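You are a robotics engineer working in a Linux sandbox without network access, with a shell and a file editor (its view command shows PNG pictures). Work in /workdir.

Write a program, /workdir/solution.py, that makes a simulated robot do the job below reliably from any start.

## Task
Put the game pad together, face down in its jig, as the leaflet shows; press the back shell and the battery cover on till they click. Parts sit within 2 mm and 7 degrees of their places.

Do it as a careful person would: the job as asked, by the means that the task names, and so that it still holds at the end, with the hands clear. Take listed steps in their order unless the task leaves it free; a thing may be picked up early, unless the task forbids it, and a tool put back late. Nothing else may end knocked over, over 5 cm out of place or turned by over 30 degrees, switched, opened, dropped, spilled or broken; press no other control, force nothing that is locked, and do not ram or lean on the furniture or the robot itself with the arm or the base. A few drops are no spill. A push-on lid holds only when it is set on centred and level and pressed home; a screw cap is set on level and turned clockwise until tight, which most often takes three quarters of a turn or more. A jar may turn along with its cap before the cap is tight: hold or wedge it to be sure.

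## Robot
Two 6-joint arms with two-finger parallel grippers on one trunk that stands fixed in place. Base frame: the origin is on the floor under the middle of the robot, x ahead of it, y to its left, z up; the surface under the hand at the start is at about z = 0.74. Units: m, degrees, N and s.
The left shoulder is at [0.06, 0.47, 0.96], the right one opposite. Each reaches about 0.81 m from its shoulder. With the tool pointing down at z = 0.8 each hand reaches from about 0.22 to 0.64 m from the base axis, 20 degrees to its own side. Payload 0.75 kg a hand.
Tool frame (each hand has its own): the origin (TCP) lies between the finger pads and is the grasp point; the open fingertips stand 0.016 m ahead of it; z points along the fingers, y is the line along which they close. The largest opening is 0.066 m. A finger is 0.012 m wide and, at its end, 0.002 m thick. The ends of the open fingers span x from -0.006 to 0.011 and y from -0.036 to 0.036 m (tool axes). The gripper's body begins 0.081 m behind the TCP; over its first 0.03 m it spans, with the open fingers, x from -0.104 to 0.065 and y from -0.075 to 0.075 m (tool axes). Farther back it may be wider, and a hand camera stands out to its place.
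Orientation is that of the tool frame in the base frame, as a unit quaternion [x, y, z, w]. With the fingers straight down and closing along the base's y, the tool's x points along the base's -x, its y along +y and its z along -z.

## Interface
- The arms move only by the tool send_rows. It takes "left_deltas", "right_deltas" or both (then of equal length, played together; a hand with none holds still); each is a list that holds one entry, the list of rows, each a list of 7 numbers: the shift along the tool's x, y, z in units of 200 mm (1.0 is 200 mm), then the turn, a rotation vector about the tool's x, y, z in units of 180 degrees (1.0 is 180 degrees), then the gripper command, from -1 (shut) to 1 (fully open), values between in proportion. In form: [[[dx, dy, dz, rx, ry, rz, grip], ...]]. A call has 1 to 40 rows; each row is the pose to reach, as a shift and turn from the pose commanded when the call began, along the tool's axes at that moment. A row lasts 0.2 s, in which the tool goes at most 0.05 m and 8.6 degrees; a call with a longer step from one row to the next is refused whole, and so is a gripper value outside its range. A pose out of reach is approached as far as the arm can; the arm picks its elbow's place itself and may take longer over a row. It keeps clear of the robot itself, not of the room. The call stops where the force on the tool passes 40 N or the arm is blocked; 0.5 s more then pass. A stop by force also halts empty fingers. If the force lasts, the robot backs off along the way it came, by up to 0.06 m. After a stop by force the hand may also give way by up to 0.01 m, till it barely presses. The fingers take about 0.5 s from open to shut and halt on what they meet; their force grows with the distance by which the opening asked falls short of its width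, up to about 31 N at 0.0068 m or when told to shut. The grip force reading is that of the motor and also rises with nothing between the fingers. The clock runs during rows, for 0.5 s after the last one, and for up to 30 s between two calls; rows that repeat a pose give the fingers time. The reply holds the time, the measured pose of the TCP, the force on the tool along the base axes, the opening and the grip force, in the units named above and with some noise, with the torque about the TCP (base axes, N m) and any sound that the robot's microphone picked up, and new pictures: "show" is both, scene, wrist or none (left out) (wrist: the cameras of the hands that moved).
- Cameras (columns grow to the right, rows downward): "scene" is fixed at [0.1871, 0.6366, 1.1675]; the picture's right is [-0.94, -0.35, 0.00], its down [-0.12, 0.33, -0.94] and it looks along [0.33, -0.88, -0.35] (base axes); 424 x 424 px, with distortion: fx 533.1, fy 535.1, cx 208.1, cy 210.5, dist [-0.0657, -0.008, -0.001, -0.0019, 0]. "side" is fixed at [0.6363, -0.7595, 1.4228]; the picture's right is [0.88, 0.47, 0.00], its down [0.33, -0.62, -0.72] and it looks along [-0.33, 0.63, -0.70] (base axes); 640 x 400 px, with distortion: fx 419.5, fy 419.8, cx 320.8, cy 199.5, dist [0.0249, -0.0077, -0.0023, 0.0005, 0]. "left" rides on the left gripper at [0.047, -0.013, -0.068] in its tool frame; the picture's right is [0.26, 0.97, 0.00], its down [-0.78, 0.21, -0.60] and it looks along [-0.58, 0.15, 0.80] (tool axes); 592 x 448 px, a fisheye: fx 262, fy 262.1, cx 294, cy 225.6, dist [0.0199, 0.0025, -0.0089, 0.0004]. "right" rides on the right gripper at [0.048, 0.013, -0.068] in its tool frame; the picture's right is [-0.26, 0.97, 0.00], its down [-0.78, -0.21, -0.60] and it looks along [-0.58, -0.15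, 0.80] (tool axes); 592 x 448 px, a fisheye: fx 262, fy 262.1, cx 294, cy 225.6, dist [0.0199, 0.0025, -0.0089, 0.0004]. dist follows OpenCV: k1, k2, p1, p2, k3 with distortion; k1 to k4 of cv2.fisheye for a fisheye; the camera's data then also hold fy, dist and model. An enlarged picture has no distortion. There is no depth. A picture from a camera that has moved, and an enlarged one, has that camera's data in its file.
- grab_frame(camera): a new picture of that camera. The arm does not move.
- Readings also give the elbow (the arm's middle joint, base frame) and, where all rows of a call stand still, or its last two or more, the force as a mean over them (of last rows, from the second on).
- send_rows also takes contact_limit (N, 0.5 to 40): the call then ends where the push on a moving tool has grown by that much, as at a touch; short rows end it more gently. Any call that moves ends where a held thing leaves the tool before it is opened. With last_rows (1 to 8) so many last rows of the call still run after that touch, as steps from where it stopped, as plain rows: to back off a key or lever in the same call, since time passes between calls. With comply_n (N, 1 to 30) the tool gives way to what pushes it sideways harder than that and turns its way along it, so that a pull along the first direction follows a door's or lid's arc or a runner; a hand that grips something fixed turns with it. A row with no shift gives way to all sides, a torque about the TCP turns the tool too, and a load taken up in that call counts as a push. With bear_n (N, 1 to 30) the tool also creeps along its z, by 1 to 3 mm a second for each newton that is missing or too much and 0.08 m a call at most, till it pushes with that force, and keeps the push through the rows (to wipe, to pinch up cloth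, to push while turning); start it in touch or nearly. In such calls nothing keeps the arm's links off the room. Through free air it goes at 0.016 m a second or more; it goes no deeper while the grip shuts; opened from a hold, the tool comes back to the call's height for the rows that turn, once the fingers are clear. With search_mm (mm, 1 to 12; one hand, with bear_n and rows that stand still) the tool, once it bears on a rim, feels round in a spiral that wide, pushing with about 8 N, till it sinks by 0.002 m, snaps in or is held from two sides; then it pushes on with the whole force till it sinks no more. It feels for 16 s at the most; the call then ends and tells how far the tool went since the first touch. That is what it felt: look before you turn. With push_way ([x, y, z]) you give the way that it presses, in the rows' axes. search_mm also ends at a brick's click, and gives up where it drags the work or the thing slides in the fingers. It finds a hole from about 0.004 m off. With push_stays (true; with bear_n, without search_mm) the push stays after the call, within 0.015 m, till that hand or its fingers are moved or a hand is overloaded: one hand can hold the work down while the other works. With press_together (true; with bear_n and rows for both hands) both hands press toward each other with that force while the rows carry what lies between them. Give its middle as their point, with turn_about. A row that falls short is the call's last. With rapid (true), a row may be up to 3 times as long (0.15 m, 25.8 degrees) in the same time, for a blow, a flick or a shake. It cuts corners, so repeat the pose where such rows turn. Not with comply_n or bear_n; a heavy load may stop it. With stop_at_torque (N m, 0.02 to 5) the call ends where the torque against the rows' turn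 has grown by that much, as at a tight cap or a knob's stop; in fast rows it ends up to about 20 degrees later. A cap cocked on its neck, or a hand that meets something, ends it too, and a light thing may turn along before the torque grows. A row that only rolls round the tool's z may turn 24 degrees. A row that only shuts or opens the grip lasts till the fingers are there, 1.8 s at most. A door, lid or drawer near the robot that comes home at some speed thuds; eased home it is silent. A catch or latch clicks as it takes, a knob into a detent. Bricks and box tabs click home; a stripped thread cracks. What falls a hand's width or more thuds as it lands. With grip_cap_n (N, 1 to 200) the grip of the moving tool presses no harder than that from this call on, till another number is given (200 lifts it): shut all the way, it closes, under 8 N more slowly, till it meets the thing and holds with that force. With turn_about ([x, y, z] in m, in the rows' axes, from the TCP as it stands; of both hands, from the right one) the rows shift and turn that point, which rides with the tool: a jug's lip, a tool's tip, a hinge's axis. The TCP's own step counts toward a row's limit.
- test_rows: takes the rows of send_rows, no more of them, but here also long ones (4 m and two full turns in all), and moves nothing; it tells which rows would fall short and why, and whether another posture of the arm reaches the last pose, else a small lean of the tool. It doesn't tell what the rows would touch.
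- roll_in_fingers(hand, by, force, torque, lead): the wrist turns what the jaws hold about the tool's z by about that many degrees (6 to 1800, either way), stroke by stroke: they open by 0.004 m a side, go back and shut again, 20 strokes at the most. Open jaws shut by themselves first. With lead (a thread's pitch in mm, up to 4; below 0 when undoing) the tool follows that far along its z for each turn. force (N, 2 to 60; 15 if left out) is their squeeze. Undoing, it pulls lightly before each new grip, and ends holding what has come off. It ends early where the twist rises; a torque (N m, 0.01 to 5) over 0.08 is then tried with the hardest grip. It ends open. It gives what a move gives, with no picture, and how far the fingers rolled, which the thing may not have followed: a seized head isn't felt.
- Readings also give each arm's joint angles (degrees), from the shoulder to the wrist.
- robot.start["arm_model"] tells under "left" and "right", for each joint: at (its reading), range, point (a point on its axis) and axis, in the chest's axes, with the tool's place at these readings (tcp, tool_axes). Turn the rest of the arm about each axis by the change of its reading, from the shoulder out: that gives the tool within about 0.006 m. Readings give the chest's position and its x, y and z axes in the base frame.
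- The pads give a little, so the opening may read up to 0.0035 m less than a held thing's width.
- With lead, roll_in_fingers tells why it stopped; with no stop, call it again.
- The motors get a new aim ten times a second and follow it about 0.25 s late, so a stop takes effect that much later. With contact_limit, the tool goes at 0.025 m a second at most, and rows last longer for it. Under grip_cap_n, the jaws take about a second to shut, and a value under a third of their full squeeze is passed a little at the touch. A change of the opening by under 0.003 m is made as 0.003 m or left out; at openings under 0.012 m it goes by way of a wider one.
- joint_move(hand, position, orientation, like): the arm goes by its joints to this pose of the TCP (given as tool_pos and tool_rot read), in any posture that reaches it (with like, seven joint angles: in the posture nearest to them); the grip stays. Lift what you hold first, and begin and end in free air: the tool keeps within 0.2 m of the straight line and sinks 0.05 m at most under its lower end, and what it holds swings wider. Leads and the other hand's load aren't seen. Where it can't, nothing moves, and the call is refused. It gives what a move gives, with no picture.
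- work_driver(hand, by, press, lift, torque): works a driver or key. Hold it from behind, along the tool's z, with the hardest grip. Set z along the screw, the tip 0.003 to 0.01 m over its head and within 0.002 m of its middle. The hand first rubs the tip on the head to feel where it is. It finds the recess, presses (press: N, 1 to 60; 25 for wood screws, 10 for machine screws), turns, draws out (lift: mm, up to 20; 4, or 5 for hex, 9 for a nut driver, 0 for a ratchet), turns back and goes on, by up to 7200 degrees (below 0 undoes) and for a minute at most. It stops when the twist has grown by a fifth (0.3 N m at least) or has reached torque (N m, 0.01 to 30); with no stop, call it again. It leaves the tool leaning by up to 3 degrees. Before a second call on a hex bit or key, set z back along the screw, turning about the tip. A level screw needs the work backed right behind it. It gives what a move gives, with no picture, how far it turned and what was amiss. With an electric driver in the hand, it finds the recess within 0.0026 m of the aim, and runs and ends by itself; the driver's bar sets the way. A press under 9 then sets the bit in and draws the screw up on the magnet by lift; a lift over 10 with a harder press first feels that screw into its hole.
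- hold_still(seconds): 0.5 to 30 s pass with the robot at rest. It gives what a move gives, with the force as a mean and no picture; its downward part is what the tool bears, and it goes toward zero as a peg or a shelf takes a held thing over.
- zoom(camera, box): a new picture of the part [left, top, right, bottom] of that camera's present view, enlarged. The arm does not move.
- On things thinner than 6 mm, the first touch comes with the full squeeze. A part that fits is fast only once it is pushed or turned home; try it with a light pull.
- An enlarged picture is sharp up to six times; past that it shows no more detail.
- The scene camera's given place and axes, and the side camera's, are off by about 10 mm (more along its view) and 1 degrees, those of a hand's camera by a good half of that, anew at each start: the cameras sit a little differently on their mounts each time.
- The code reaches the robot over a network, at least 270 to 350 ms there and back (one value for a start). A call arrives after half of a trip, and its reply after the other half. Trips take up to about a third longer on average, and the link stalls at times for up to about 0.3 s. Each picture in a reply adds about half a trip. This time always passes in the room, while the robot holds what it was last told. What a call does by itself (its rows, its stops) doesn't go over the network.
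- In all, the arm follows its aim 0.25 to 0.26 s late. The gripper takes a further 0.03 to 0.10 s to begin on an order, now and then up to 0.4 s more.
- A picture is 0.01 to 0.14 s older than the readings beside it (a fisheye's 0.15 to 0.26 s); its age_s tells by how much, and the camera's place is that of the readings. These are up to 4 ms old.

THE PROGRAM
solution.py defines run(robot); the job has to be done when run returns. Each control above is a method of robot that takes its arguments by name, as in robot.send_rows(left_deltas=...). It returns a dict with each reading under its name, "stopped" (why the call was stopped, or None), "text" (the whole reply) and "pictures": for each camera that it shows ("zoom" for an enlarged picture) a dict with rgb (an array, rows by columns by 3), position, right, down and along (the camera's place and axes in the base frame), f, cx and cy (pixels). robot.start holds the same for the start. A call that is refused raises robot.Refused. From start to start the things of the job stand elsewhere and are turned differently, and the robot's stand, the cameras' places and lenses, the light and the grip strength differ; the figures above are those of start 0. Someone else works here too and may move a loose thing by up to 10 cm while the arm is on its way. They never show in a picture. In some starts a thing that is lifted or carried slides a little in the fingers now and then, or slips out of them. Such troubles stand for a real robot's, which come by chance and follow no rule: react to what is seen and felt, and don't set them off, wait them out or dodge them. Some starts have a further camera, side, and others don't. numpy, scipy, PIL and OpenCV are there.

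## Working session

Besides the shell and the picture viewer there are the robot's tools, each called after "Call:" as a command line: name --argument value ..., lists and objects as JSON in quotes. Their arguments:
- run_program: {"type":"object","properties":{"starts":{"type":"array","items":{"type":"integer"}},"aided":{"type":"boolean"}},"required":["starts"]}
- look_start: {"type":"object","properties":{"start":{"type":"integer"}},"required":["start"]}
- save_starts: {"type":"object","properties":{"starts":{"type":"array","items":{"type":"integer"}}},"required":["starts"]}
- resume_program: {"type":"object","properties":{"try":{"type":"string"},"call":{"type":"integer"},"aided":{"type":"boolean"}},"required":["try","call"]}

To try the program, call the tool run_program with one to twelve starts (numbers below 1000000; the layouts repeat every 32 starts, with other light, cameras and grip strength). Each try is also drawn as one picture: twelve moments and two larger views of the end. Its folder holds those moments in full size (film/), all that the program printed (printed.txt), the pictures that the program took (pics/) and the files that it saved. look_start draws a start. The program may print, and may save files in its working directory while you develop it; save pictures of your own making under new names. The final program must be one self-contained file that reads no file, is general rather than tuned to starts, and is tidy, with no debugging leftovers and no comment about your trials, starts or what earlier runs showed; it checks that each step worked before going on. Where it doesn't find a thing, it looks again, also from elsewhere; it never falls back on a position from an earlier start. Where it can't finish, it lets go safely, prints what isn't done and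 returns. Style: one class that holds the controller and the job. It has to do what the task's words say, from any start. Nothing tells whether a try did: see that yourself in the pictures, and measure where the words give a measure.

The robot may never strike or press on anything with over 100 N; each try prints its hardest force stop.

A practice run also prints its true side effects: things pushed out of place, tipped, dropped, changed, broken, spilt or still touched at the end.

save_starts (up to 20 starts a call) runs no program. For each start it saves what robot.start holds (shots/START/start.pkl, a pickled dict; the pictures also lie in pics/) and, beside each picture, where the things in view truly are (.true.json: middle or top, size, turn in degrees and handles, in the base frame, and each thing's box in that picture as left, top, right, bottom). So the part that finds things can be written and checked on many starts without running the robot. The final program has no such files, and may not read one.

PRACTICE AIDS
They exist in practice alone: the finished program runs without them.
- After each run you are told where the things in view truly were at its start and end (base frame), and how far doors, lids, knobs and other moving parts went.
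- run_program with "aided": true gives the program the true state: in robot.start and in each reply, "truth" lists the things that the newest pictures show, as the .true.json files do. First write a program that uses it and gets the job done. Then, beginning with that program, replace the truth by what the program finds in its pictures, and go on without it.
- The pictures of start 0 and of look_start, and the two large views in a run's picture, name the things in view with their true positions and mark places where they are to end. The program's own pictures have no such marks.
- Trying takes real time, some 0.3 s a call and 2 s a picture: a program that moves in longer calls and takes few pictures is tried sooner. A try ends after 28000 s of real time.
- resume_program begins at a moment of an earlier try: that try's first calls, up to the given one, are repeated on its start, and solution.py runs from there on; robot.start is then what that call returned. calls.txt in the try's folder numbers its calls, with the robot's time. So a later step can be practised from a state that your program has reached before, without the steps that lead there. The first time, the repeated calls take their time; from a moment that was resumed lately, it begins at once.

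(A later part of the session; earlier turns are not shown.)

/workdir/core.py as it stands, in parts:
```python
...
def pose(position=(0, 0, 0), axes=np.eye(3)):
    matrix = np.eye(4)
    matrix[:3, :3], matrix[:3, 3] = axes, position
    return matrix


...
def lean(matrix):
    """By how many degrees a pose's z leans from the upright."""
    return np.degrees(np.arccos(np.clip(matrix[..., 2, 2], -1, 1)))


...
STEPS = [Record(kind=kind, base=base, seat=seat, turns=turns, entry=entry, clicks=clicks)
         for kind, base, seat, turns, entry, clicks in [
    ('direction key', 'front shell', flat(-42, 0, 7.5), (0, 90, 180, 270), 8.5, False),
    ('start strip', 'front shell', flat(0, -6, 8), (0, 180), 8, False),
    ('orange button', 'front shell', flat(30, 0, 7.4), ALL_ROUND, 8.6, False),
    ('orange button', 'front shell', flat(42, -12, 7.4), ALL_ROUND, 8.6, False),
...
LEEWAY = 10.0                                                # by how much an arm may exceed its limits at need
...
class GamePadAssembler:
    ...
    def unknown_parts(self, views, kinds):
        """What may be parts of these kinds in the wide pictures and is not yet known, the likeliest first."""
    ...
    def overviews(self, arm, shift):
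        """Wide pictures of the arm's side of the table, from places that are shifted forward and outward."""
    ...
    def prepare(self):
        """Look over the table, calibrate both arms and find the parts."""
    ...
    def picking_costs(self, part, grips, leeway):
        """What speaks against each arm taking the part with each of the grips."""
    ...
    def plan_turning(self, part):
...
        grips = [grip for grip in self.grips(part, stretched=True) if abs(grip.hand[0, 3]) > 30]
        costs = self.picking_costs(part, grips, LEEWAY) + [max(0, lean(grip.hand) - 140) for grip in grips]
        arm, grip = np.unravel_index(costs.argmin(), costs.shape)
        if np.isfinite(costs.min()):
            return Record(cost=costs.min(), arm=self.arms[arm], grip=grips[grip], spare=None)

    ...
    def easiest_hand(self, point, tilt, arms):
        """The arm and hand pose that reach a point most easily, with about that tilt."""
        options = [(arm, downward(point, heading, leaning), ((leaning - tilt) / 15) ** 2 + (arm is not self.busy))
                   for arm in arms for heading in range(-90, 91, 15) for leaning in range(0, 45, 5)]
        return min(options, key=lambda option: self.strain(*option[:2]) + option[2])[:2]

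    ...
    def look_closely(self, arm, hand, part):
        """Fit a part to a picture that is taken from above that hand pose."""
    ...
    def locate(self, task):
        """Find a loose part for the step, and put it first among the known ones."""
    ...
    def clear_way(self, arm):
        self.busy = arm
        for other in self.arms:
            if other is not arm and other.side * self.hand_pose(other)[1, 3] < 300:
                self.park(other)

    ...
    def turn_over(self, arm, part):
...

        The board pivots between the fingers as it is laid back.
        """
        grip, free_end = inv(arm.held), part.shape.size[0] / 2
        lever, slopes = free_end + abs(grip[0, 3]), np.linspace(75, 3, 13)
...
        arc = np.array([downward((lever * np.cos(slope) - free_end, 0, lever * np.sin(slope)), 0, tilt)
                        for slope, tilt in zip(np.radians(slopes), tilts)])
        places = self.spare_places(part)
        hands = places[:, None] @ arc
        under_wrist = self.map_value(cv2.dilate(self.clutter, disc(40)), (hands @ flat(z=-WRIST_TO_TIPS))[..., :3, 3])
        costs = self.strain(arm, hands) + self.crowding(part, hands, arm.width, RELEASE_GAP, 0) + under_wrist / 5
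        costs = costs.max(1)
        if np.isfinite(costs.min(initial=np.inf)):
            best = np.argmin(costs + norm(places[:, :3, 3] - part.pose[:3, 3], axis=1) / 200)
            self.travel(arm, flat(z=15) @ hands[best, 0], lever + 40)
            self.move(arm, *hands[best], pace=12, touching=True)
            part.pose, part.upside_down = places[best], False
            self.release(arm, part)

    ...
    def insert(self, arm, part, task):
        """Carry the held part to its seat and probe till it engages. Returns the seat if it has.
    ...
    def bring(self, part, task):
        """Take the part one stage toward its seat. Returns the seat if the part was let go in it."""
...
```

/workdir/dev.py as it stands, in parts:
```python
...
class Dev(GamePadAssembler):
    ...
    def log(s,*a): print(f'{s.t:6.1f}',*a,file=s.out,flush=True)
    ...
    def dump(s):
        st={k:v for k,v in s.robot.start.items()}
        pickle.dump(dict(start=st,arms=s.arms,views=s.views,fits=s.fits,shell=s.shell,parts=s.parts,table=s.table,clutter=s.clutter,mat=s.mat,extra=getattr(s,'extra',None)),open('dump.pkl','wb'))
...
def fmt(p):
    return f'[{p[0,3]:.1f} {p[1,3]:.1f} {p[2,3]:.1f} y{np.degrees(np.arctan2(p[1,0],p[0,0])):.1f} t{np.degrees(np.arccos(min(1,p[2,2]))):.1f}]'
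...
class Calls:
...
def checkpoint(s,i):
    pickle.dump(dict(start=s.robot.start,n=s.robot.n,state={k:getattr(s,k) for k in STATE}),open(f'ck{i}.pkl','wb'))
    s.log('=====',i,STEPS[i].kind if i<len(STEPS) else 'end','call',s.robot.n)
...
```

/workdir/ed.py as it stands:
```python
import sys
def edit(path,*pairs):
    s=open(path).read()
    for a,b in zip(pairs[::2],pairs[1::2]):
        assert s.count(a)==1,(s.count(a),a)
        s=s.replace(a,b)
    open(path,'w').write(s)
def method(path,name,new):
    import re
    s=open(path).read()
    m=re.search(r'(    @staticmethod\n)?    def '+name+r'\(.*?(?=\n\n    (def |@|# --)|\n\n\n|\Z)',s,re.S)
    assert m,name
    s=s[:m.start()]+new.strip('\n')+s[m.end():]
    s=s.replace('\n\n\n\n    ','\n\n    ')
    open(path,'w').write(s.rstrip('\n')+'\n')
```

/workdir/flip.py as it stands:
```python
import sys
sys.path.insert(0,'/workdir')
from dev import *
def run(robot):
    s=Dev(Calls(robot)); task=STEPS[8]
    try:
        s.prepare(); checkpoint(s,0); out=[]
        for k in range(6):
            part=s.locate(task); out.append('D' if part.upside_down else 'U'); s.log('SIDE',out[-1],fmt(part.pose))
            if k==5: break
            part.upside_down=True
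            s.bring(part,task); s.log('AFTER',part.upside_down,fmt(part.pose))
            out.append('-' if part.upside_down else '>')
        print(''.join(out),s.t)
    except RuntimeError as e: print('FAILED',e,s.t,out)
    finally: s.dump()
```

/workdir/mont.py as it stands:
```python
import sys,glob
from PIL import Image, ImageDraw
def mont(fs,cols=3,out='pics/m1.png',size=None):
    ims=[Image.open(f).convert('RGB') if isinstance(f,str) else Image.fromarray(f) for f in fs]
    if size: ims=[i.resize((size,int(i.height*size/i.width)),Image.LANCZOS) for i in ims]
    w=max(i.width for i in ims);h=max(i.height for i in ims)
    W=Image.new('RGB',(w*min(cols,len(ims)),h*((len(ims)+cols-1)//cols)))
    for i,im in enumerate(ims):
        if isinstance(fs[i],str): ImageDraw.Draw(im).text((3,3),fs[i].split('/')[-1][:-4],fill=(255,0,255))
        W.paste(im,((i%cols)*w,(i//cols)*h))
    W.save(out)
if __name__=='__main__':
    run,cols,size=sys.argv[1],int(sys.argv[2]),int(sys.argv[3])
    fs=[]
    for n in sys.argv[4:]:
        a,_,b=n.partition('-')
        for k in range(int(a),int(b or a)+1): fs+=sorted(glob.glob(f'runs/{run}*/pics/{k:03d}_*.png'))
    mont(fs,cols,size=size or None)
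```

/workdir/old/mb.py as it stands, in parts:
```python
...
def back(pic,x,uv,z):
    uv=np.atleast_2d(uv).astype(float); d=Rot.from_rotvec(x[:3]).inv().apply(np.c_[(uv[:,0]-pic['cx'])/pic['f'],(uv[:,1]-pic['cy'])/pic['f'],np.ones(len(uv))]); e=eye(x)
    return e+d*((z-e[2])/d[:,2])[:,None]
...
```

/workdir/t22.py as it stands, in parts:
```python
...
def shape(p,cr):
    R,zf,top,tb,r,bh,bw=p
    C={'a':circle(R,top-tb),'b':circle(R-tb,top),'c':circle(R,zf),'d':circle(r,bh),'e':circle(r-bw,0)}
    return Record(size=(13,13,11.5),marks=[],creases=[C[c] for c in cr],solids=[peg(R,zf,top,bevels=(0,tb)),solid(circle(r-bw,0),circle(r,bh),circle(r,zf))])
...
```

```bash
cd /workdir && cp core.py old/core_091.py && cat > e12.py <<'EOF'
from ed import edit
edit('core.py',
'''        """A plan to take the upturned board by one end, with the fingers leaning far toward its other end."""
        grips = [grip for grip in self.grips(part, stretched=True) if abs(grip.hand[0, 3]) > 30]
        costs = self.picking_costs(part, grips, LEEWAY) + [max(0, lean(grip.hand) - 140) for grip in grips]
''',
'''        """A plan to take a flat part that lies upside down by one end, with the fingers leaning far toward the other."""
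        grips = [grip for grip in self.grips(part, stretched=True) if norm(grip.hand[:2, 3]) > 0.22 * part.shape.size[0]]
        costs = self.picking_costs(part, grips, LEEWAY) + [max(0, lean(grip.hand) - 135) for grip in grips]
''',
'''        """Swing the held board down and past the upright, stand its free end on the table and lay it back.

        The board pivots between the fingers as it is laid back.
        """
''',
'''        """Swing a flat part down and past the upright, stand its free end on the table and lay it back.

        It pivots between the fingers as it is laid back.
        """
''',
'''        lever, slopes = free_end + abs(grip[0, 3]), np.linspace(75, 3, 13)
        tilts = np.interp(slopes, (10, 55), (-25, slopes[0] - lean(grip)))
''',
'''        lever, slopes = free_end + norm(grip[:2, 3]), np.linspace(78, 3, 13)
        tilts = np.interp(slopes, (10, 65), (-25, slopes[0] - lean(grip)))
''')
EOF
python e12.py; cat > flip2.py <<'EOF'
import sys
sys.path.insert(0,'/workdir')
from dev import *
def run(robot):
    s=Dev(Calls(robot)); task=STEPS[6]
    try:
        s.prepare(); checkpoint(s,0)
        for k in range(2):
            part=s.locate(task); part.upside_down=True
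            s.bring(part,task); s.log('AFTER',part.upside_down,fmt(part.pose))
            for tilt in (10,30):
                arm,hand=s.easiest_hand(part.pose[:3,3],tilt,s.arms); r=s.look_closely(arm,hand,part); s.log('LOOK',r.match,r.tone,fmt(r.pose))
            s.parts=[p for p in s.parts if p is not part]+[part]
        for arm in s.arms[:1]:
            s.clear_way(arm); s.unknown_parts(s.overviews(arm,(0,0)),['rubber'])
            s.parts=[p for p in s.parts if p.kind!='rubber']; s.unknown_parts(s.overviews(arm,(0,0)),['rubber'])
        print(s.t)
    except RuntimeError as e: print('FAILED',e,s.t)
    finally: s.dump()
EOF
cp flip2.py solution.py
```

```text
(no output)
```

Call:
run_program --starts '[714,715,712]'

```text
start 714: the program ran to its end; ended at 333 s after 112 calls; force stops 0; side effects: none; picture: runs/092_start714/film.png
truly, at the start (base frame, m): orange pad button middle [0.333, -0.306, 0.746], turned -36.0 degrees; cream pad button middle [0.605, -0.249, 0.746], turned -89.0 degrees; cream pad button middle [0.391, -0.373, 0.746], turned -147.0 degrees; orange pad button middle [0.387, -0.091, 0.746], turned 171.0 degrees; direction key middle [0.378, -0.046, 0.746], turned -174.0 degrees; start key strip middle [0.388, -0.289, 0.745], turned 98.0 degrees; contact rubber middle [0.514, 0.162, 0.756], turned -88.0 degrees; contact rubber middle [0.516, 0.086, 0.756], turned -88.0 degrees; pad circuit board middle [0.576, 0.126, 0.758], turned -88.0 degrees; battery pack middle [0.305, 0.054, 0.744], turned -28.0 degrees; back shell middle [0.505, -0.269, 0.749], turned -174.0 degrees; battery cover middle [0.381, 0.07, 0.746], turned -35.0 degrees; front shell middle [0.475, -0.1, 0.759], turned -90.0 degrees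; ribbed rest middle [0.546, 0.125, 0.747], turned -88.0 degrees; alcohol bottle middle [0.375, -0.482, 0.783], turned -80.0 degrees; yellow plug middle [0.484, 0.347, 0.746], turned -90.0 degrees
truly, at the end (base frame, m): orange pad button middle [0.333, -0.306, 0.746], turned -36.0 degrees; cream pad button middle [0.605, -0.249, 0.746], turned -89.0 degrees; cream pad button middle [0.391, -0.373, 0.746], turned -147.0 degrees; orange pad button middle [0.387, -0.091, 0.746], turned 171.0 degrees; direction key middle [0.378, -0.046, 0.746], turned -174.0 degrees; start key strip middle [0.388, -0.289, 0.745], turned 98.0 degrees; contact rubber middle [0.428, 0.135, 0.742], turned 15.0 degrees; contact rubber middle [0.431, 0.214, 0.742], turned 29.0 degrees; pad circuit board middle [0.576, 0.126, 0.758], turned -88.0 degrees; battery pack middle [0.305, 0.054, 0.744], turned -28.0 degrees; back shell middle [0.505, -0.269, 0.749], turned -174.0 degrees; battery cover middle [0.344, 0.124, 0.746], turned -35.0 degrees; yellow lead middle [0.372, 0.381, 0.743]; yellow plug middle [0.484, 0.347, 0.746], turned -90.0 degrees; polish bottle middle [0.3, -0.482, 0.776], turned -95.0 degrees; alcohol bottle middle [0.375, -0.482, 0.783], turned -80.0 degrees
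332.4

start 715: the program ran to its end; ended at 288 s after 107 calls; force stops 0; side effects: none; picture: runs/092_start715/film.png
truly, at the start (base frame, m): orange pad button middle [0.402, 0.015, 0.746], turned -110.0 degrees; cream pad button middle [0.288, -0.069, 0.746], turned -142.0 degrees; cream pad button middle [0.362, -0.046, 0.746], turned 33.0 degrees; orange pad button middle [0.439, -0.157, 0.746], turned -93.0 degrees; direction key middle [0.59, 0.014, 0.746], turned -89.0 degrees; start key strip middle [0.336, 0.031, 0.745], turned 95.0 degrees; contact rubber middle [0.52, 0.249, 0.756], turned -99.0 degrees; contact rubber middle [0.508, 0.174, 0.756], turned -99.0 degrees; pad circuit board middle [0.574, 0.202, 0.758], turned -99.0 degrees; battery pack middle [0.357, 0.126, 0.744], turned 141.0 degrees; back shell middle [0.564, -0.205, 0.749], turned 90.0 degrees; battery cover middle [0.348, -0.14, 0.746], turned 108.0 degrees; front shell middle [0.475, 0.0, 0.759], turned -90.0 degrees; alcohol bottle middle [0.375, -0.382, 0.783], turned -80.0 degrees; polish bottle middle [0.3, -0.382, 0.776], turned -95.0 degrees; swab tube middle [0.455, -0.381, 0.783], turned -85.0 degrees
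truly, at the end (base frame, m): orange pad button middle [0.402, 0.015, 0.746], turned -110.0 degrees; cream pad button middle [0.288, -0.069, 0.746], turned -142.0 degrees; cream pad button middle [0.362, -0.046, 0.746], turned 33.0 degrees; orange pad button middle [0.439, -0.157, 0.746], turned -93.0 degrees; direction key middle [0.59, 0.014, 0.746], turned -89.0 degrees; start key strip middle [0.336, 0.031, 0.745], turned 95.0 degrees; contact rubber middle [0.433, 0.235, 0.742], turned 30.0 degrees; contact rubber middle [0.505, 0.17, 0.756], turned -98.0 degrees; pad circuit board middle [0.574, 0.202, 0.758], turned -99.0 degrees; battery pack middle [0.357, 0.126, 0.744], turned 141.0 degrees; back shell middle [0.564, -0.205, 0.749], turned 90.0 degrees; battery cover middle [0.348, -0.14, 0.746], turned 108.0 degrees; polish bottle middle [0.3, -0.382, 0.776], turned -95.0 degrees; alcohol bottle middle [0.375, -0.382, 0.783], turned -80.0 degrees; swab tube middle [0.455, -0.381, 0.783], turned -85.0 degrees; yellow lead middle [0.372, 0.481, 0.743]
287.3

start 712: the program ran to its end; ended at 270 s after 105 calls; force stops 0; side effects: none; picture: runs/092_start712/film.png
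truly, at the start (base frame, m): orange pad button middle [0.519, -0.125, 0.746], turned 160.0 degrees; cream pad button middle [0.551, -0.171, 0.746], turned -175.0 degrees; cream pad button middle [0.433, 0.012, 0.746], turned -153.0 degrees; orange pad button middle [0.482, 0.151, 0.746], turned 76.0 degrees; direction key middle [0.444, -0.065, 0.746], turned -105.0 degrees; start key strip middle [0.349, 0.017, 0.745], turned 78.0 degrees; contact rubber middle [0.552, 0.254, 0.756], turned -93.0 degrees; contact rubber middle [0.549, 0.178, 0.756], turned -93.0 degrees; pad circuit board middle [0.611, 0.213, 0.758], turned -93.0 degrees; battery pack middle [0.363, 0.153, 0.744], turned -157.0 degrees; back shell middle [0.616, -0.143, 0.749], turned 91.0 degrees; battery cover middle [0.39, -0.158, 0.746], turned 175.0 degrees; front shell middle [0.525, 0.0, 0.759], turned -90.0 degrees; polish bottle middle [0.35, -0.382, 0.776], turned -95.0 degrees; alcohol bottle middle [0.425, -0.382, 0.783], turned -80.0 degrees; swab tube middle [0.505, -0.381, 0.783], turned -85.0 degrees
truly, at the end (base frame, m): orange pad button middle [0.519, -0.125, 0.746], turned 160.0 degrees; cream pad button middle [0.551, -0.171, 0.746], turned -175.0 degrees; cream pad button middle [0.433, 0.012, 0.746], turned -153.0 degrees; orange pad button middle [0.482, 0.151, 0.746], turned 76.0 degrees; direction key middle [0.444, -0.065, 0.746], turned -105.0 degrees; start key strip middle [0.349, 0.017, 0.745], turned 78.0 degrees; contact rubber middle [0.471, 0.261, 0.742], turned -89.0 degrees; contact rubber middle [0.549, 0.172, 0.756], turned -91.0 degrees; pad circuit board middle [0.611, 0.213, 0.758], turned -93.0 degrees; battery pack middle [0.363, 0.153, 0.744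], turned -157.0 degrees; back shell middle [0.616, -0.143, 0.749], turned 91.0 degrees; battery cover middle [0.39, -0.158, 0.746], turned 175.0 degrees; polish bottle middle [0.35, -0.382, 0.776], turned -95.0 degrees; alcohol bottle middle [0.425, -0.382, 0.783], turned -80.0 degrees; swab tube middle [0.505, -0.381, 0.783], turned -85.0 degrees; yellow lead middle [0.422, 0.481, 0.743]
269.2
```

```bash
cd /workdir && cp old/core_087.py solution.py; for r in runs/092*; do echo "## $r $(cat $r/printed.txt | tail -3)"; sed -n '/=====/,$p' $r/log.txt | grep -E "LOOK|TURN|TEXT|PICK_UP|UNKNOWN|HELD|AFTER" | cut -c1-150; done; python -c "
from mont import mont
import glob
fs=[]
for r in sorted(glob.glob('runs/092*')): fs+=sorted(glob.glob(r+'/pics/*zoom.png'))[-2:]
mont(fs,3,size=380)"
```

```text
## runs/092_start712 269.2
 175.1 HELD True 43.6 chg [-0.51  0.1   0.44  0.5  -0.1  -0.25] [-253.5 26.7 27.8 y86.9 t0.2]
 175.1 PICK_UP True
 175.1 TURN_OVER True [553.2 252.3 769.2 y-3.5 t0.2]
 187.1 HELD True 43.6 chg [ 0.05 -0.04 -0.08 -0.02  0.14  0.05] [-260.5 -55.6 11.7 y90.4 t0.5]
 196.2 AFTER True [470.0 260.0 741.4 y0.0 t0.0]
 202.3 LOOK 0.996078431372549 0.9766278 [471.6 260.1 741.3 y0.2 t0.0]
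 207.9 LOOK 0.9254901960784314 0.9363379 [471.9 259.8 741.2 y0.2 t0.1]
 225.8 TEXT ['stopped in row 5 (left hand): the held thing left the tool; the commanded pose is now the measured one']
 225.8 HELD False 0.0 chg [ 0. -0.  0. -0.  0. -0.] [-177.4 23.6 29.6 y87.2 t0.3]
 225.8 PICK_UP False
 227.4 AFTER True [549.6 176.2 752.9 y-3.2 t0.3]
 233.4 LOOK 0.9980392156862745 0.9792488 [549.8 171.2 755.3 y-1.1 t0.2]
 236.8 LOOK 1.0 0.8911731 [549.8 171.3 755.4 y-1.1 t0.2]
 252.6 UNKNOWN_PARTS rubber[522  42 757]1.2
 269.2 UNKNOWN_PARTS rubber[471 259 741]0.5 rubber[553 172 753]0.8
## runs/092_start714 332.4
 176.8 HELD True 43.7 chg [-2.33  0.13 -1.35  1.96  0.23 -0.68] [-261.9 39.5 29.6 y90.6 t1.7]
 176.8 PICK_UP True
 176.8 TURN_OVER True [516.0 167.3 769.3 y1.2 t1.7]
 196.7 HELD True 43.7 chg [ 0.23  0.   -0.03  0.    0.17  0.03] [-234.4 -47.8 11.5 y-164.8 t10.2]
 206.1 AFTER True [430.0 140.0 739.7 y105.0 t0.0]
 212.0 LOOK 0.8607843137254902 0.99508744 [429.5 139.8 739.1 y105.4 t0.1]
 233.1 LOOK 0.996078431372549 0.7874562 [429.4 139.7 739.2 y105.5 t0.0]
 248.5 HELD True 43.7 chg [ 0.53  0.12  0.07 -0.44  0.09  0.53] [-186.5 41.4 27.5 y91.3 t0.9]
 248.5 PICK_UP True
 248.5 TURN_OVER True [518.7 91.9 767.2 y1.9 t0.9]
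 267.6 HELD True 43.7 chg [ 0.21 -0.03  0.01 -0.02  0.12 -0.01] [-315.8 -46.8 9.5 y-150.4 t0.2]
 275.6 AFTER True [430.0 220.0 739.7 y120.0 t0.0]
 281.9 LOOK 0.8470588235294118 0.9937128 [431.7 219.0 739.1 y120.0 t0.1]
 297.4 LOOK 0.996078431372549 0.7896233 [431.4 218.4 739.3 y120.0 t0.1]
 315.3 UNKNOWN_PARTS
 332.4 UNKNOWN_PARTS rubber[429 140 740]0.3 rubber[431 219 740]0.4
## runs/092_start715 287.3
 178.3 TEXT ['stopped in row 5 (left hand): the held thing left the tool; the commanded pose is now the measured one']
 178.3 HELD False 0.0 chg [0. 0. 0. 0. 0. 0.] [-174.2 31.8 28.2 y80.5 t0.1]
 178.3 PICK_UP False
 179.9 AFTER True [503.8 177.3 752.4 y-8.9 t0.1]
 186.3 LOOK 0.996078431372549 0.9834312 [502.7 173.0 755.7 y-7.2 t0.3]
 190.8 LOOK 0.9980392156862745 0.96812254 [503.0 173.4 755.8 y-7.3 t0.2]
 211.5 HELD True 43.5 chg [-0.7   0.06 -0.15  0.14  0.45  0.06] [-248.7 46.0 28.0 y80.9 t0.6]
 211.5 PICK_UP True
 211.5 TURN_OVER True [517.2 251.8 768.9 y-8.5 t0.6]
 231.6 HELD True 43.5 chg [ 0.11 -0.02  0.17  0.05  0.06  0.02] [-237.1 -43.1 9.6 y-150.4 t0.5]
 239.1 AFTER True [430.0 240.0 740.9 y120.0 t0.0]
 245.2 LOOK 0.9372549019607843 0.99728614 [430.3 237.7 741.5 y120.5 t0.2]
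 253.3 LOOK 0.9823529411764705 0.7710985 [430.8 237.8 741.5 y120.6 t0.0]
 270.8 UNKNOWN_PARTS
 287.3 UNKNOWN_PARTS rubber[431 236 741]0.4 rubber[504 172 752]0.6 rubber[474  44 757]1.2
```

View /workdir/pics/m1.png

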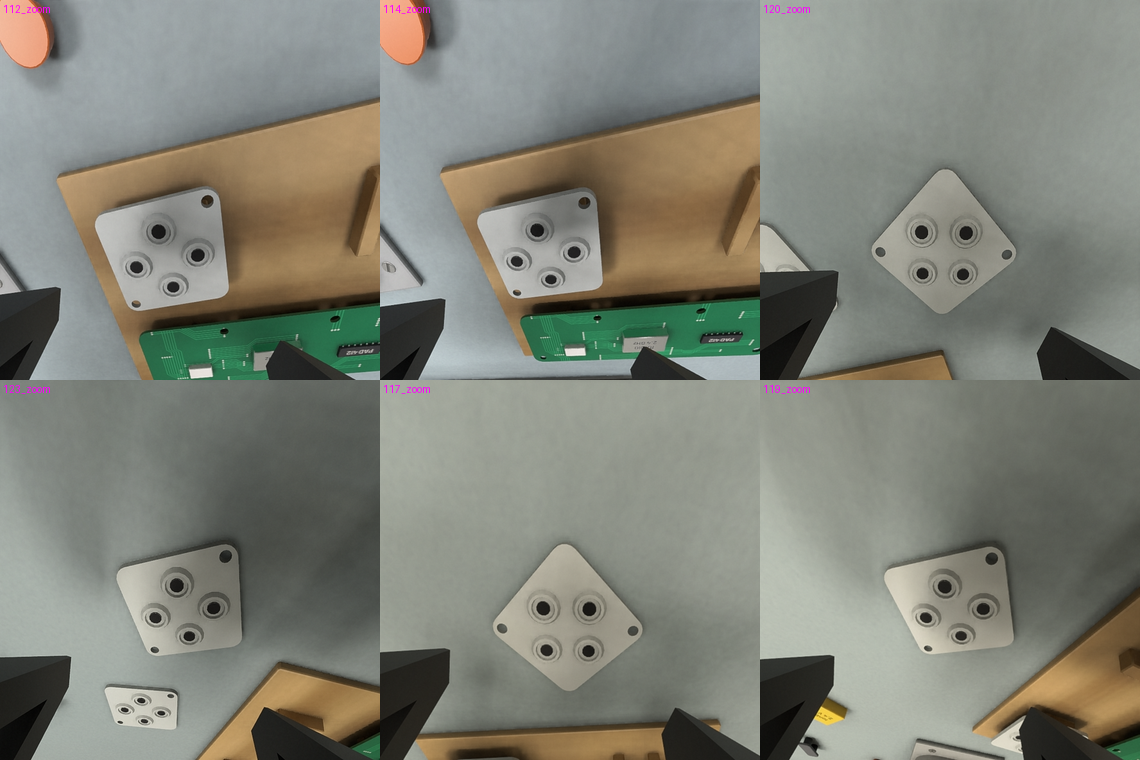

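```bash
cd /workdir && cp old/core_091.py core.py && sed -i 's/for k in range(6):/for k in range(5):/; s/if k==5: break/if k==4: break/' flip.py && cp flip.py solution.py
```

```text
(no output)
```

Call:
run_program --starts '[618,704,705,709]'

```text
start 618: the program ran to its end; ended at 334 s after 115 calls; force stops 0; side effects: none; picture: runs/093_start618/film.png
truly, at the start (base frame, m): orange pad button middle [0.333, -0.306, 0.746], turned -36.0 degrees; cream pad button middle [0.605, -0.249, 0.746], turned -89.0 degrees; cream pad button middle [0.391, -0.373, 0.746], turned -147.0 degrees; orange pad button middle [0.387, -0.091, 0.746], turned 171.0 degrees; direction key middle [0.378, -0.046, 0.746], turned -174.0 degrees; start key strip middle [0.388, -0.289, 0.745], turned 98.0 degrees; contact rubber middle [0.514, 0.162, 0.756], turned -88.0 degrees; contact rubber middle [0.516, 0.086, 0.756], turned -88.0 degrees; pad circuit board middle [0.576, 0.126, 0.758], turned -88.0 degrees; battery pack middle [0.305, 0.054, 0.744], turned -28.0 degrees; back shell middle [0.505, -0.269, 0.749], turned -174.0 degrees; battery cover middle [0.381, 0.07, 0.746], turned -35.0 degrees; front shell middle [0.475, -0.1, 0.759], turned -90.0 degrees; ribbed rest middle [0.546, 0.125, 0.747], turned -88.0 degrees; yellow plug middle [0.484, 0.347, 0.746], turned -90.0 degrees; yellow lead middle [0.372, 0.381, 0.743]
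truly, at the end (base frame, m): orange pad button middle [0.333, -0.306, 0.746], turned -36.0 degrees; cream pad button middle [0.605, -0.249, 0.746], turned -89.0 degrees; cream pad button middle [0.391, -0.373, 0.746], turned -147.0 degrees; orange pad button middle [0.387, -0.091, 0.746], turned 171.0 degrees; direction key middle [0.378, -0.046, 0.746], turned -174.0 degrees; start key strip middle [0.388, -0.289, 0.745], turned 98.0 degrees; contact rubber middle [0.514, 0.162, 0.756], turned -88.0 degrees; contact rubber middle [0.516, 0.086, 0.756], turned -88.0 degrees; pad circuit board middle [0.41, 0.2, 0.744], turned -119.0 degrees; battery pack middle [0.305, 0.054, 0.744], turned -28.0 degrees; back shell middle [0.505, -0.269, 0.749], turned -174.0 degrees; battery cover middle [0.381, 0.07, 0.746], turned -35.0 degrees; yellow plug middle [0.484, 0.347, 0.746], turned -90.0 degrees; ribbed rest middle [0.546, 0.125, 0.747], turned -88.0 degrees; yellow lead middle [0.372, 0.381, 0.743]; yellow plug middle [0.49, 0.413, 0.746], turned -90.0 degrees
U>D>U>D>U 332.9

start 704: the program ran to its end; ended at 366 s after 121 calls; force stops 0; side effects: none; picture: runs/093_start704/film.png
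truly, at the start (base frame, m): orange pad button middle [0.443, -0.268, 0.746], turned 130.0 degrees; cream pad button middle [0.396, -0.19, 0.746], turned 77.0 degrees; cream pad button middle [0.342, -0.079, 0.746], turned -178.0 degrees; orange pad button middle [0.392, -0.101, 0.746], turned 5.0 degrees; direction key middle [0.445, -0.337, 0.746], turned -120.0 degrees; start key strip middle [0.298, 0.009, 0.745], turned 23.0 degrees; contact rubber middle [0.492, 0.122, 0.756], turned -117.0 degrees; contact rubber middle [0.457, 0.054, 0.756], turned -117.0 degrees; pad circuit board middle [0.529, 0.06, 0.758], turned -117.0 degrees; battery pack middle [0.362, -0.416, 0.744], turned 24.0 degrees; back shell middle [0.558, -0.349, 0.749], turned 78.0 degrees; battery cover middle [0.345, -0.277, 0.746], turned -60.0 degrees; swab tube middle [0.455, -0.531, 0.783], turned -85.0 degrees; alcohol bottle middle [0.375, -0.532, 0.783], turned -80.0 degrees; ribbed rest middle [0.502, 0.074, 0.747], turned -117.0 degrees; contact spray can middle [0.535, -0.53, 0.792], turned -105.0 degrees
truly, at the end (base frame, m): orange pad button middle [0.443, -0.268, 0.746], turned 130.0 degrees; cream pad button middle [0.396, -0.19, 0.746], turned 77.0 degrees; cream pad button middle [0.342, -0.079, 0.746], turned -178.0 degrees; orange pad button middle [0.392, -0.101, 0.746], turned 5.0 degrees; direction key middle [0.445, -0.337, 0.746], turned -120.0 degrees; start key strip middle [0.298, 0.009, 0.745], turned 23.0 degrees; contact rubber middle [0.492, 0.122, 0.756], turned -117.0 degrees; contact rubber middle [0.457, 0.054, 0.756], turned -117.0 degrees; pad circuit board middle [0.324, -0.139, 0.744], turned -28.0 degrees; battery pack middle [0.362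, -0.416, 0.744], turned 24.0 degrees; back shell middle [0.558, -0.349, 0.749], turned 78.0 degrees; battery cover middle [0.345, -0.277, 0.746], turned -60.0 degrees; front shell middle [0.475, -0.15, 0.759], turned -90.0 degrees; yellow lead middle [0.372, 0.331, 0.743]; yellow plug middle [0.484, 0.297, 0.746], turned -90.0 degrees; yellow plug middle [0.49, 0.363, 0.746], turned -90.0 degrees
U>D>U>D>U 365.5

start 705: the program ran to its end; ended at 343 s after 116 calls; force stops 0; side effects: none; picture: runs/093_start705/film.png
truly, at the start (base frame, m): orange pad button middle [0.426, -0.303, 0.746], turned 79.0 degrees; cream pad button middle [0.382, -0.089, 0.746], turned 119.0 degrees; cream pad button middle [0.407, -0.209, 0.746], turned -23.0 degrees; orange pad button middle [0.683, -0.296, 0.746], turned 16.0 degrees; direction key middle [0.467, 0.002, 0.746], turned -24.0 degrees; start key strip middle [0.579, -0.268, 0.745], turned -152.0 degrees; contact rubber middle [0.532, 0.175, 0.756], turned -83.0 degrees; contact rubber middle [0.541, 0.099, 0.756], turned -83.0 degrees; pad circuit board middle [0.597, 0.144, 0.758], turned -83.0 degrees; battery pack middle [0.487, -0.076, 0.744], turned 93.0 degrees; back shell middle [0.485, -0.207, 0.749], turned 90.0 degrees; battery cover middle [0.587, -0.357, 0.746], turned -32.0 degrees; alcohol bottle middle [0.475, -0.482, 0.783], turned -80.0 degrees; polish bottle middle [0.4, -0.482, 0.776], turned -95.0 degrees; swab tube middle [0.555, -0.481, 0.783], turned -85.0 degrees; contact spray can middle [0.635, -0.48, 0.792], turned -105.0 degrees
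truly, at the end (base frame, m): orange pad button middle [0.426, -0.303, 0.746], turned 79.0 degrees; cream pad button middle [0.382, -0.089, 0.746], turned 119.0 degrees; cream pad button middle [0.407, -0.209, 0.746], turned -23.0 degrees; orange pad button middle [0.683, -0.296, 0.746], turned 16.0 degrees; direction key middle [0.467, 0.002, 0.746], turned -24.0 degrees; start key strip middle [0.579, -0.268, 0.745], turned -152.0 degrees; contact rubber middle [0.532, 0.175, 0.756], turned -83.0 degrees; contact rubber middle [0.541, 0.099, 0.756], turned -83.0 degrees; pad circuit board middle [0.436, 0.202, 0.744], turned -119.0 degrees; battery pack middle [0.487, -0.076, 0.744], turned 93.0 degrees; back shell middle [0.485, -0.207, 0.749], turned 90.0 degrees; battery cover middle [0.587, -0.357, 0.746], turned -32.0 degrees; ribbed rest middle [0.567, 0.141, 0.747], turned -83.0 degrees; yellow lead middle [0.472, 0.381, 0.743]; polish bottle middle [0.4, -0.482, 0.776], turned -95.0 degrees; alcohol bottle middle [0.475, -0.482, 0.783], turned -80.0 degrees
U>D>U>D>U 342.7

start 709: the program ran to its end; ended at 329 s after 115 calls; force stops 0; side effects: none; picture: runs/093_start709/film.png
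truly, at the start (base frame, m): orange pad button middle [0.436, 0.048, 0.746], turned -137.0 degrees; cream pad button middle [0.292, -0.162, 0.746], turned -65.0 degrees; cream pad button middle [0.424, -0.38, 0.746], turned 78.0 degrees; orange pad button middle [0.533, -0.123, 0.746], turned -171.0 degrees; direction key middle [0.359, -0.156, 0.746], turned -31.0 degrees; start key strip middle [0.596, -0.129, 0.745], turned -70.0 degrees; contact rubber middle [0.509, 0.171, 0.756], turned -91.0 degrees; contact rubber middle [0.508, 0.095, 0.756], turned -91.0 degrees; pad circuit board middle [0.569, 0.133, 0.758], turned -91.0 degrees; battery pack middle [0.352, -0.002, 0.744], turned 8.0 degrees; back shell middle [0.574, -0.334, 0.749], turned 106.0 degrees; battery cover middle [0.476, -0.279, 0.746], turned -4.0 degrees; ribbed rest middle [0.539, 0.133, 0.747], turned -91.0 degrees; yellow plug middle [0.484, 0.347, 0.746], turned -90.0 degrees; yellow lead middle [0.372, 0.381, 0.743]; yellow plug middle [0.49, 0.413, 0.746], turned -90.0 degrees
truly, at the end (base frame, m): orange pad button middle [0.436, 0.048, 0.746], turned -137.0 degrees; cream pad button middle [0.292, -0.162, 0.746], turned -65.0 degrees; cream pad button middle [0.424, -0.38, 0.746], turned 78.0 degrees; orange pad button middle [0.533, -0.123, 0.746], turned -171.0 degrees; direction key middle [0.359, -0.156, 0.746], turned -31.0 degrees; start key strip middle [0.596, -0.129, 0.745], turned -70.0 degrees; contact rubber middle [0.509, 0.171, 0.756], turned -91.0 degrees; contact rubber middle [0.508, 0.095, 0.756], turned -91.0 degrees; pad circuit board middle [0.417, 0.206, 0.744], turned 64.0 degrees; battery pack middle [0.352, -0.002, 0.744], turned 8.0 degrees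; back shell middle [0.574, -0.334, 0.749], turned 106.0 degrees; battery cover middle [0.476, -0.279, 0.746], turned -4.0 degrees; yellow plug middle [0.484, 0.347, 0.746], turned -90.0 degrees; ribbed rest middle [0.539, 0.133, 0.747], turned -91.0 degrees; yellow lead middle [0.372, 0.381, 0.743]; yellow plug middle [0.49, 0.413, 0.746], turned -90.0 degrees
U>D>U-U>D 328.0
```

```bash
cd /workdir && cp old/core_087.py solution.py; for r in runs/093*; do echo "## $r $(cat $r/printed.txt | tail -3)"; sed -n '/=====/,$p' $r/log.txt | grep -E "TURN|TEXT|PICK_UP False" | cut -c1-110; done
```

```text
## runs/093_start618 U>D>U>D>U 332.9
 193.7 TURN_OVER False [410.0 200.0 739.2 y-120.0 t0.0]
 237.2 TURN_OVER False [410.0 200.0 739.2 y-120.0 t0.0]
 283.2 TURN_OVER False [410.0 200.0 739.2 y-120.0 t0.0]
 326.8 TURN_OVER False [410.0 200.0 739.2 y-120.0 t0.0]
## runs/093_start704 U>D>U>D>U 365.5
 190.2 TURN_OVER False [330.0 -140.0 741.1 y-30.0 t0.0]
 243.9 TURN_OVER False [330.0 -140.0 741.1 y-30.0 t0.0]
 298.7 TURN_OVER False [330.0 -140.0 741.1 y-30.0 t0.0]
 354.5 TURN_OVER False [330.0 -140.0 741.1 y-30.0 t0.0]
## runs/093_start705 U>D>U>D>U 342.7
 208.5 TURN_OVER False [430.0 200.0 740.5 y-120.0 t0.0]
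 252.0 TURN_OVER False [430.0 200.0 740.5 y-120.0 t0.0]
 294.1 TURN_OVER False [430.0 200.0 740.5 y-120.0 t0.0]
 338.1 TURN_OVER False [430.0 200.0 740.5 y-120.0 t0.0]
## runs/093_start709 U>D>U-U>D 328.0
 206.3 TURN_OVER False [410.0 200.0 740.9 y-120.0 t0.0]
 247.9 TEXT ['stopped in row 21 (left hand): the held thing left the tool; the commanded pose is now the measu
 252.7 TURN_OVER False [410.0 200.0 740.9 y-120.0 t0.0]
 279.6 TEXT ['stopped in row 7 (left hand): the held thing left the tool; the commanded pose is now the measur
 279.6 PICK_UP False
 321.6 TURN_OVER False [410.0 200.0 740.9 y-120.0 t0.0]
```

```bash
cd /workdir && cp core.py solution.py && awk 'length>125' core.py; python -m pyflakes core.py 2>&1 | head -3; ls runs | grep -E "start7(1[6-9]|[2-9][0-9])$" | head
```

```text
python3.13: No module named pyflakes
```

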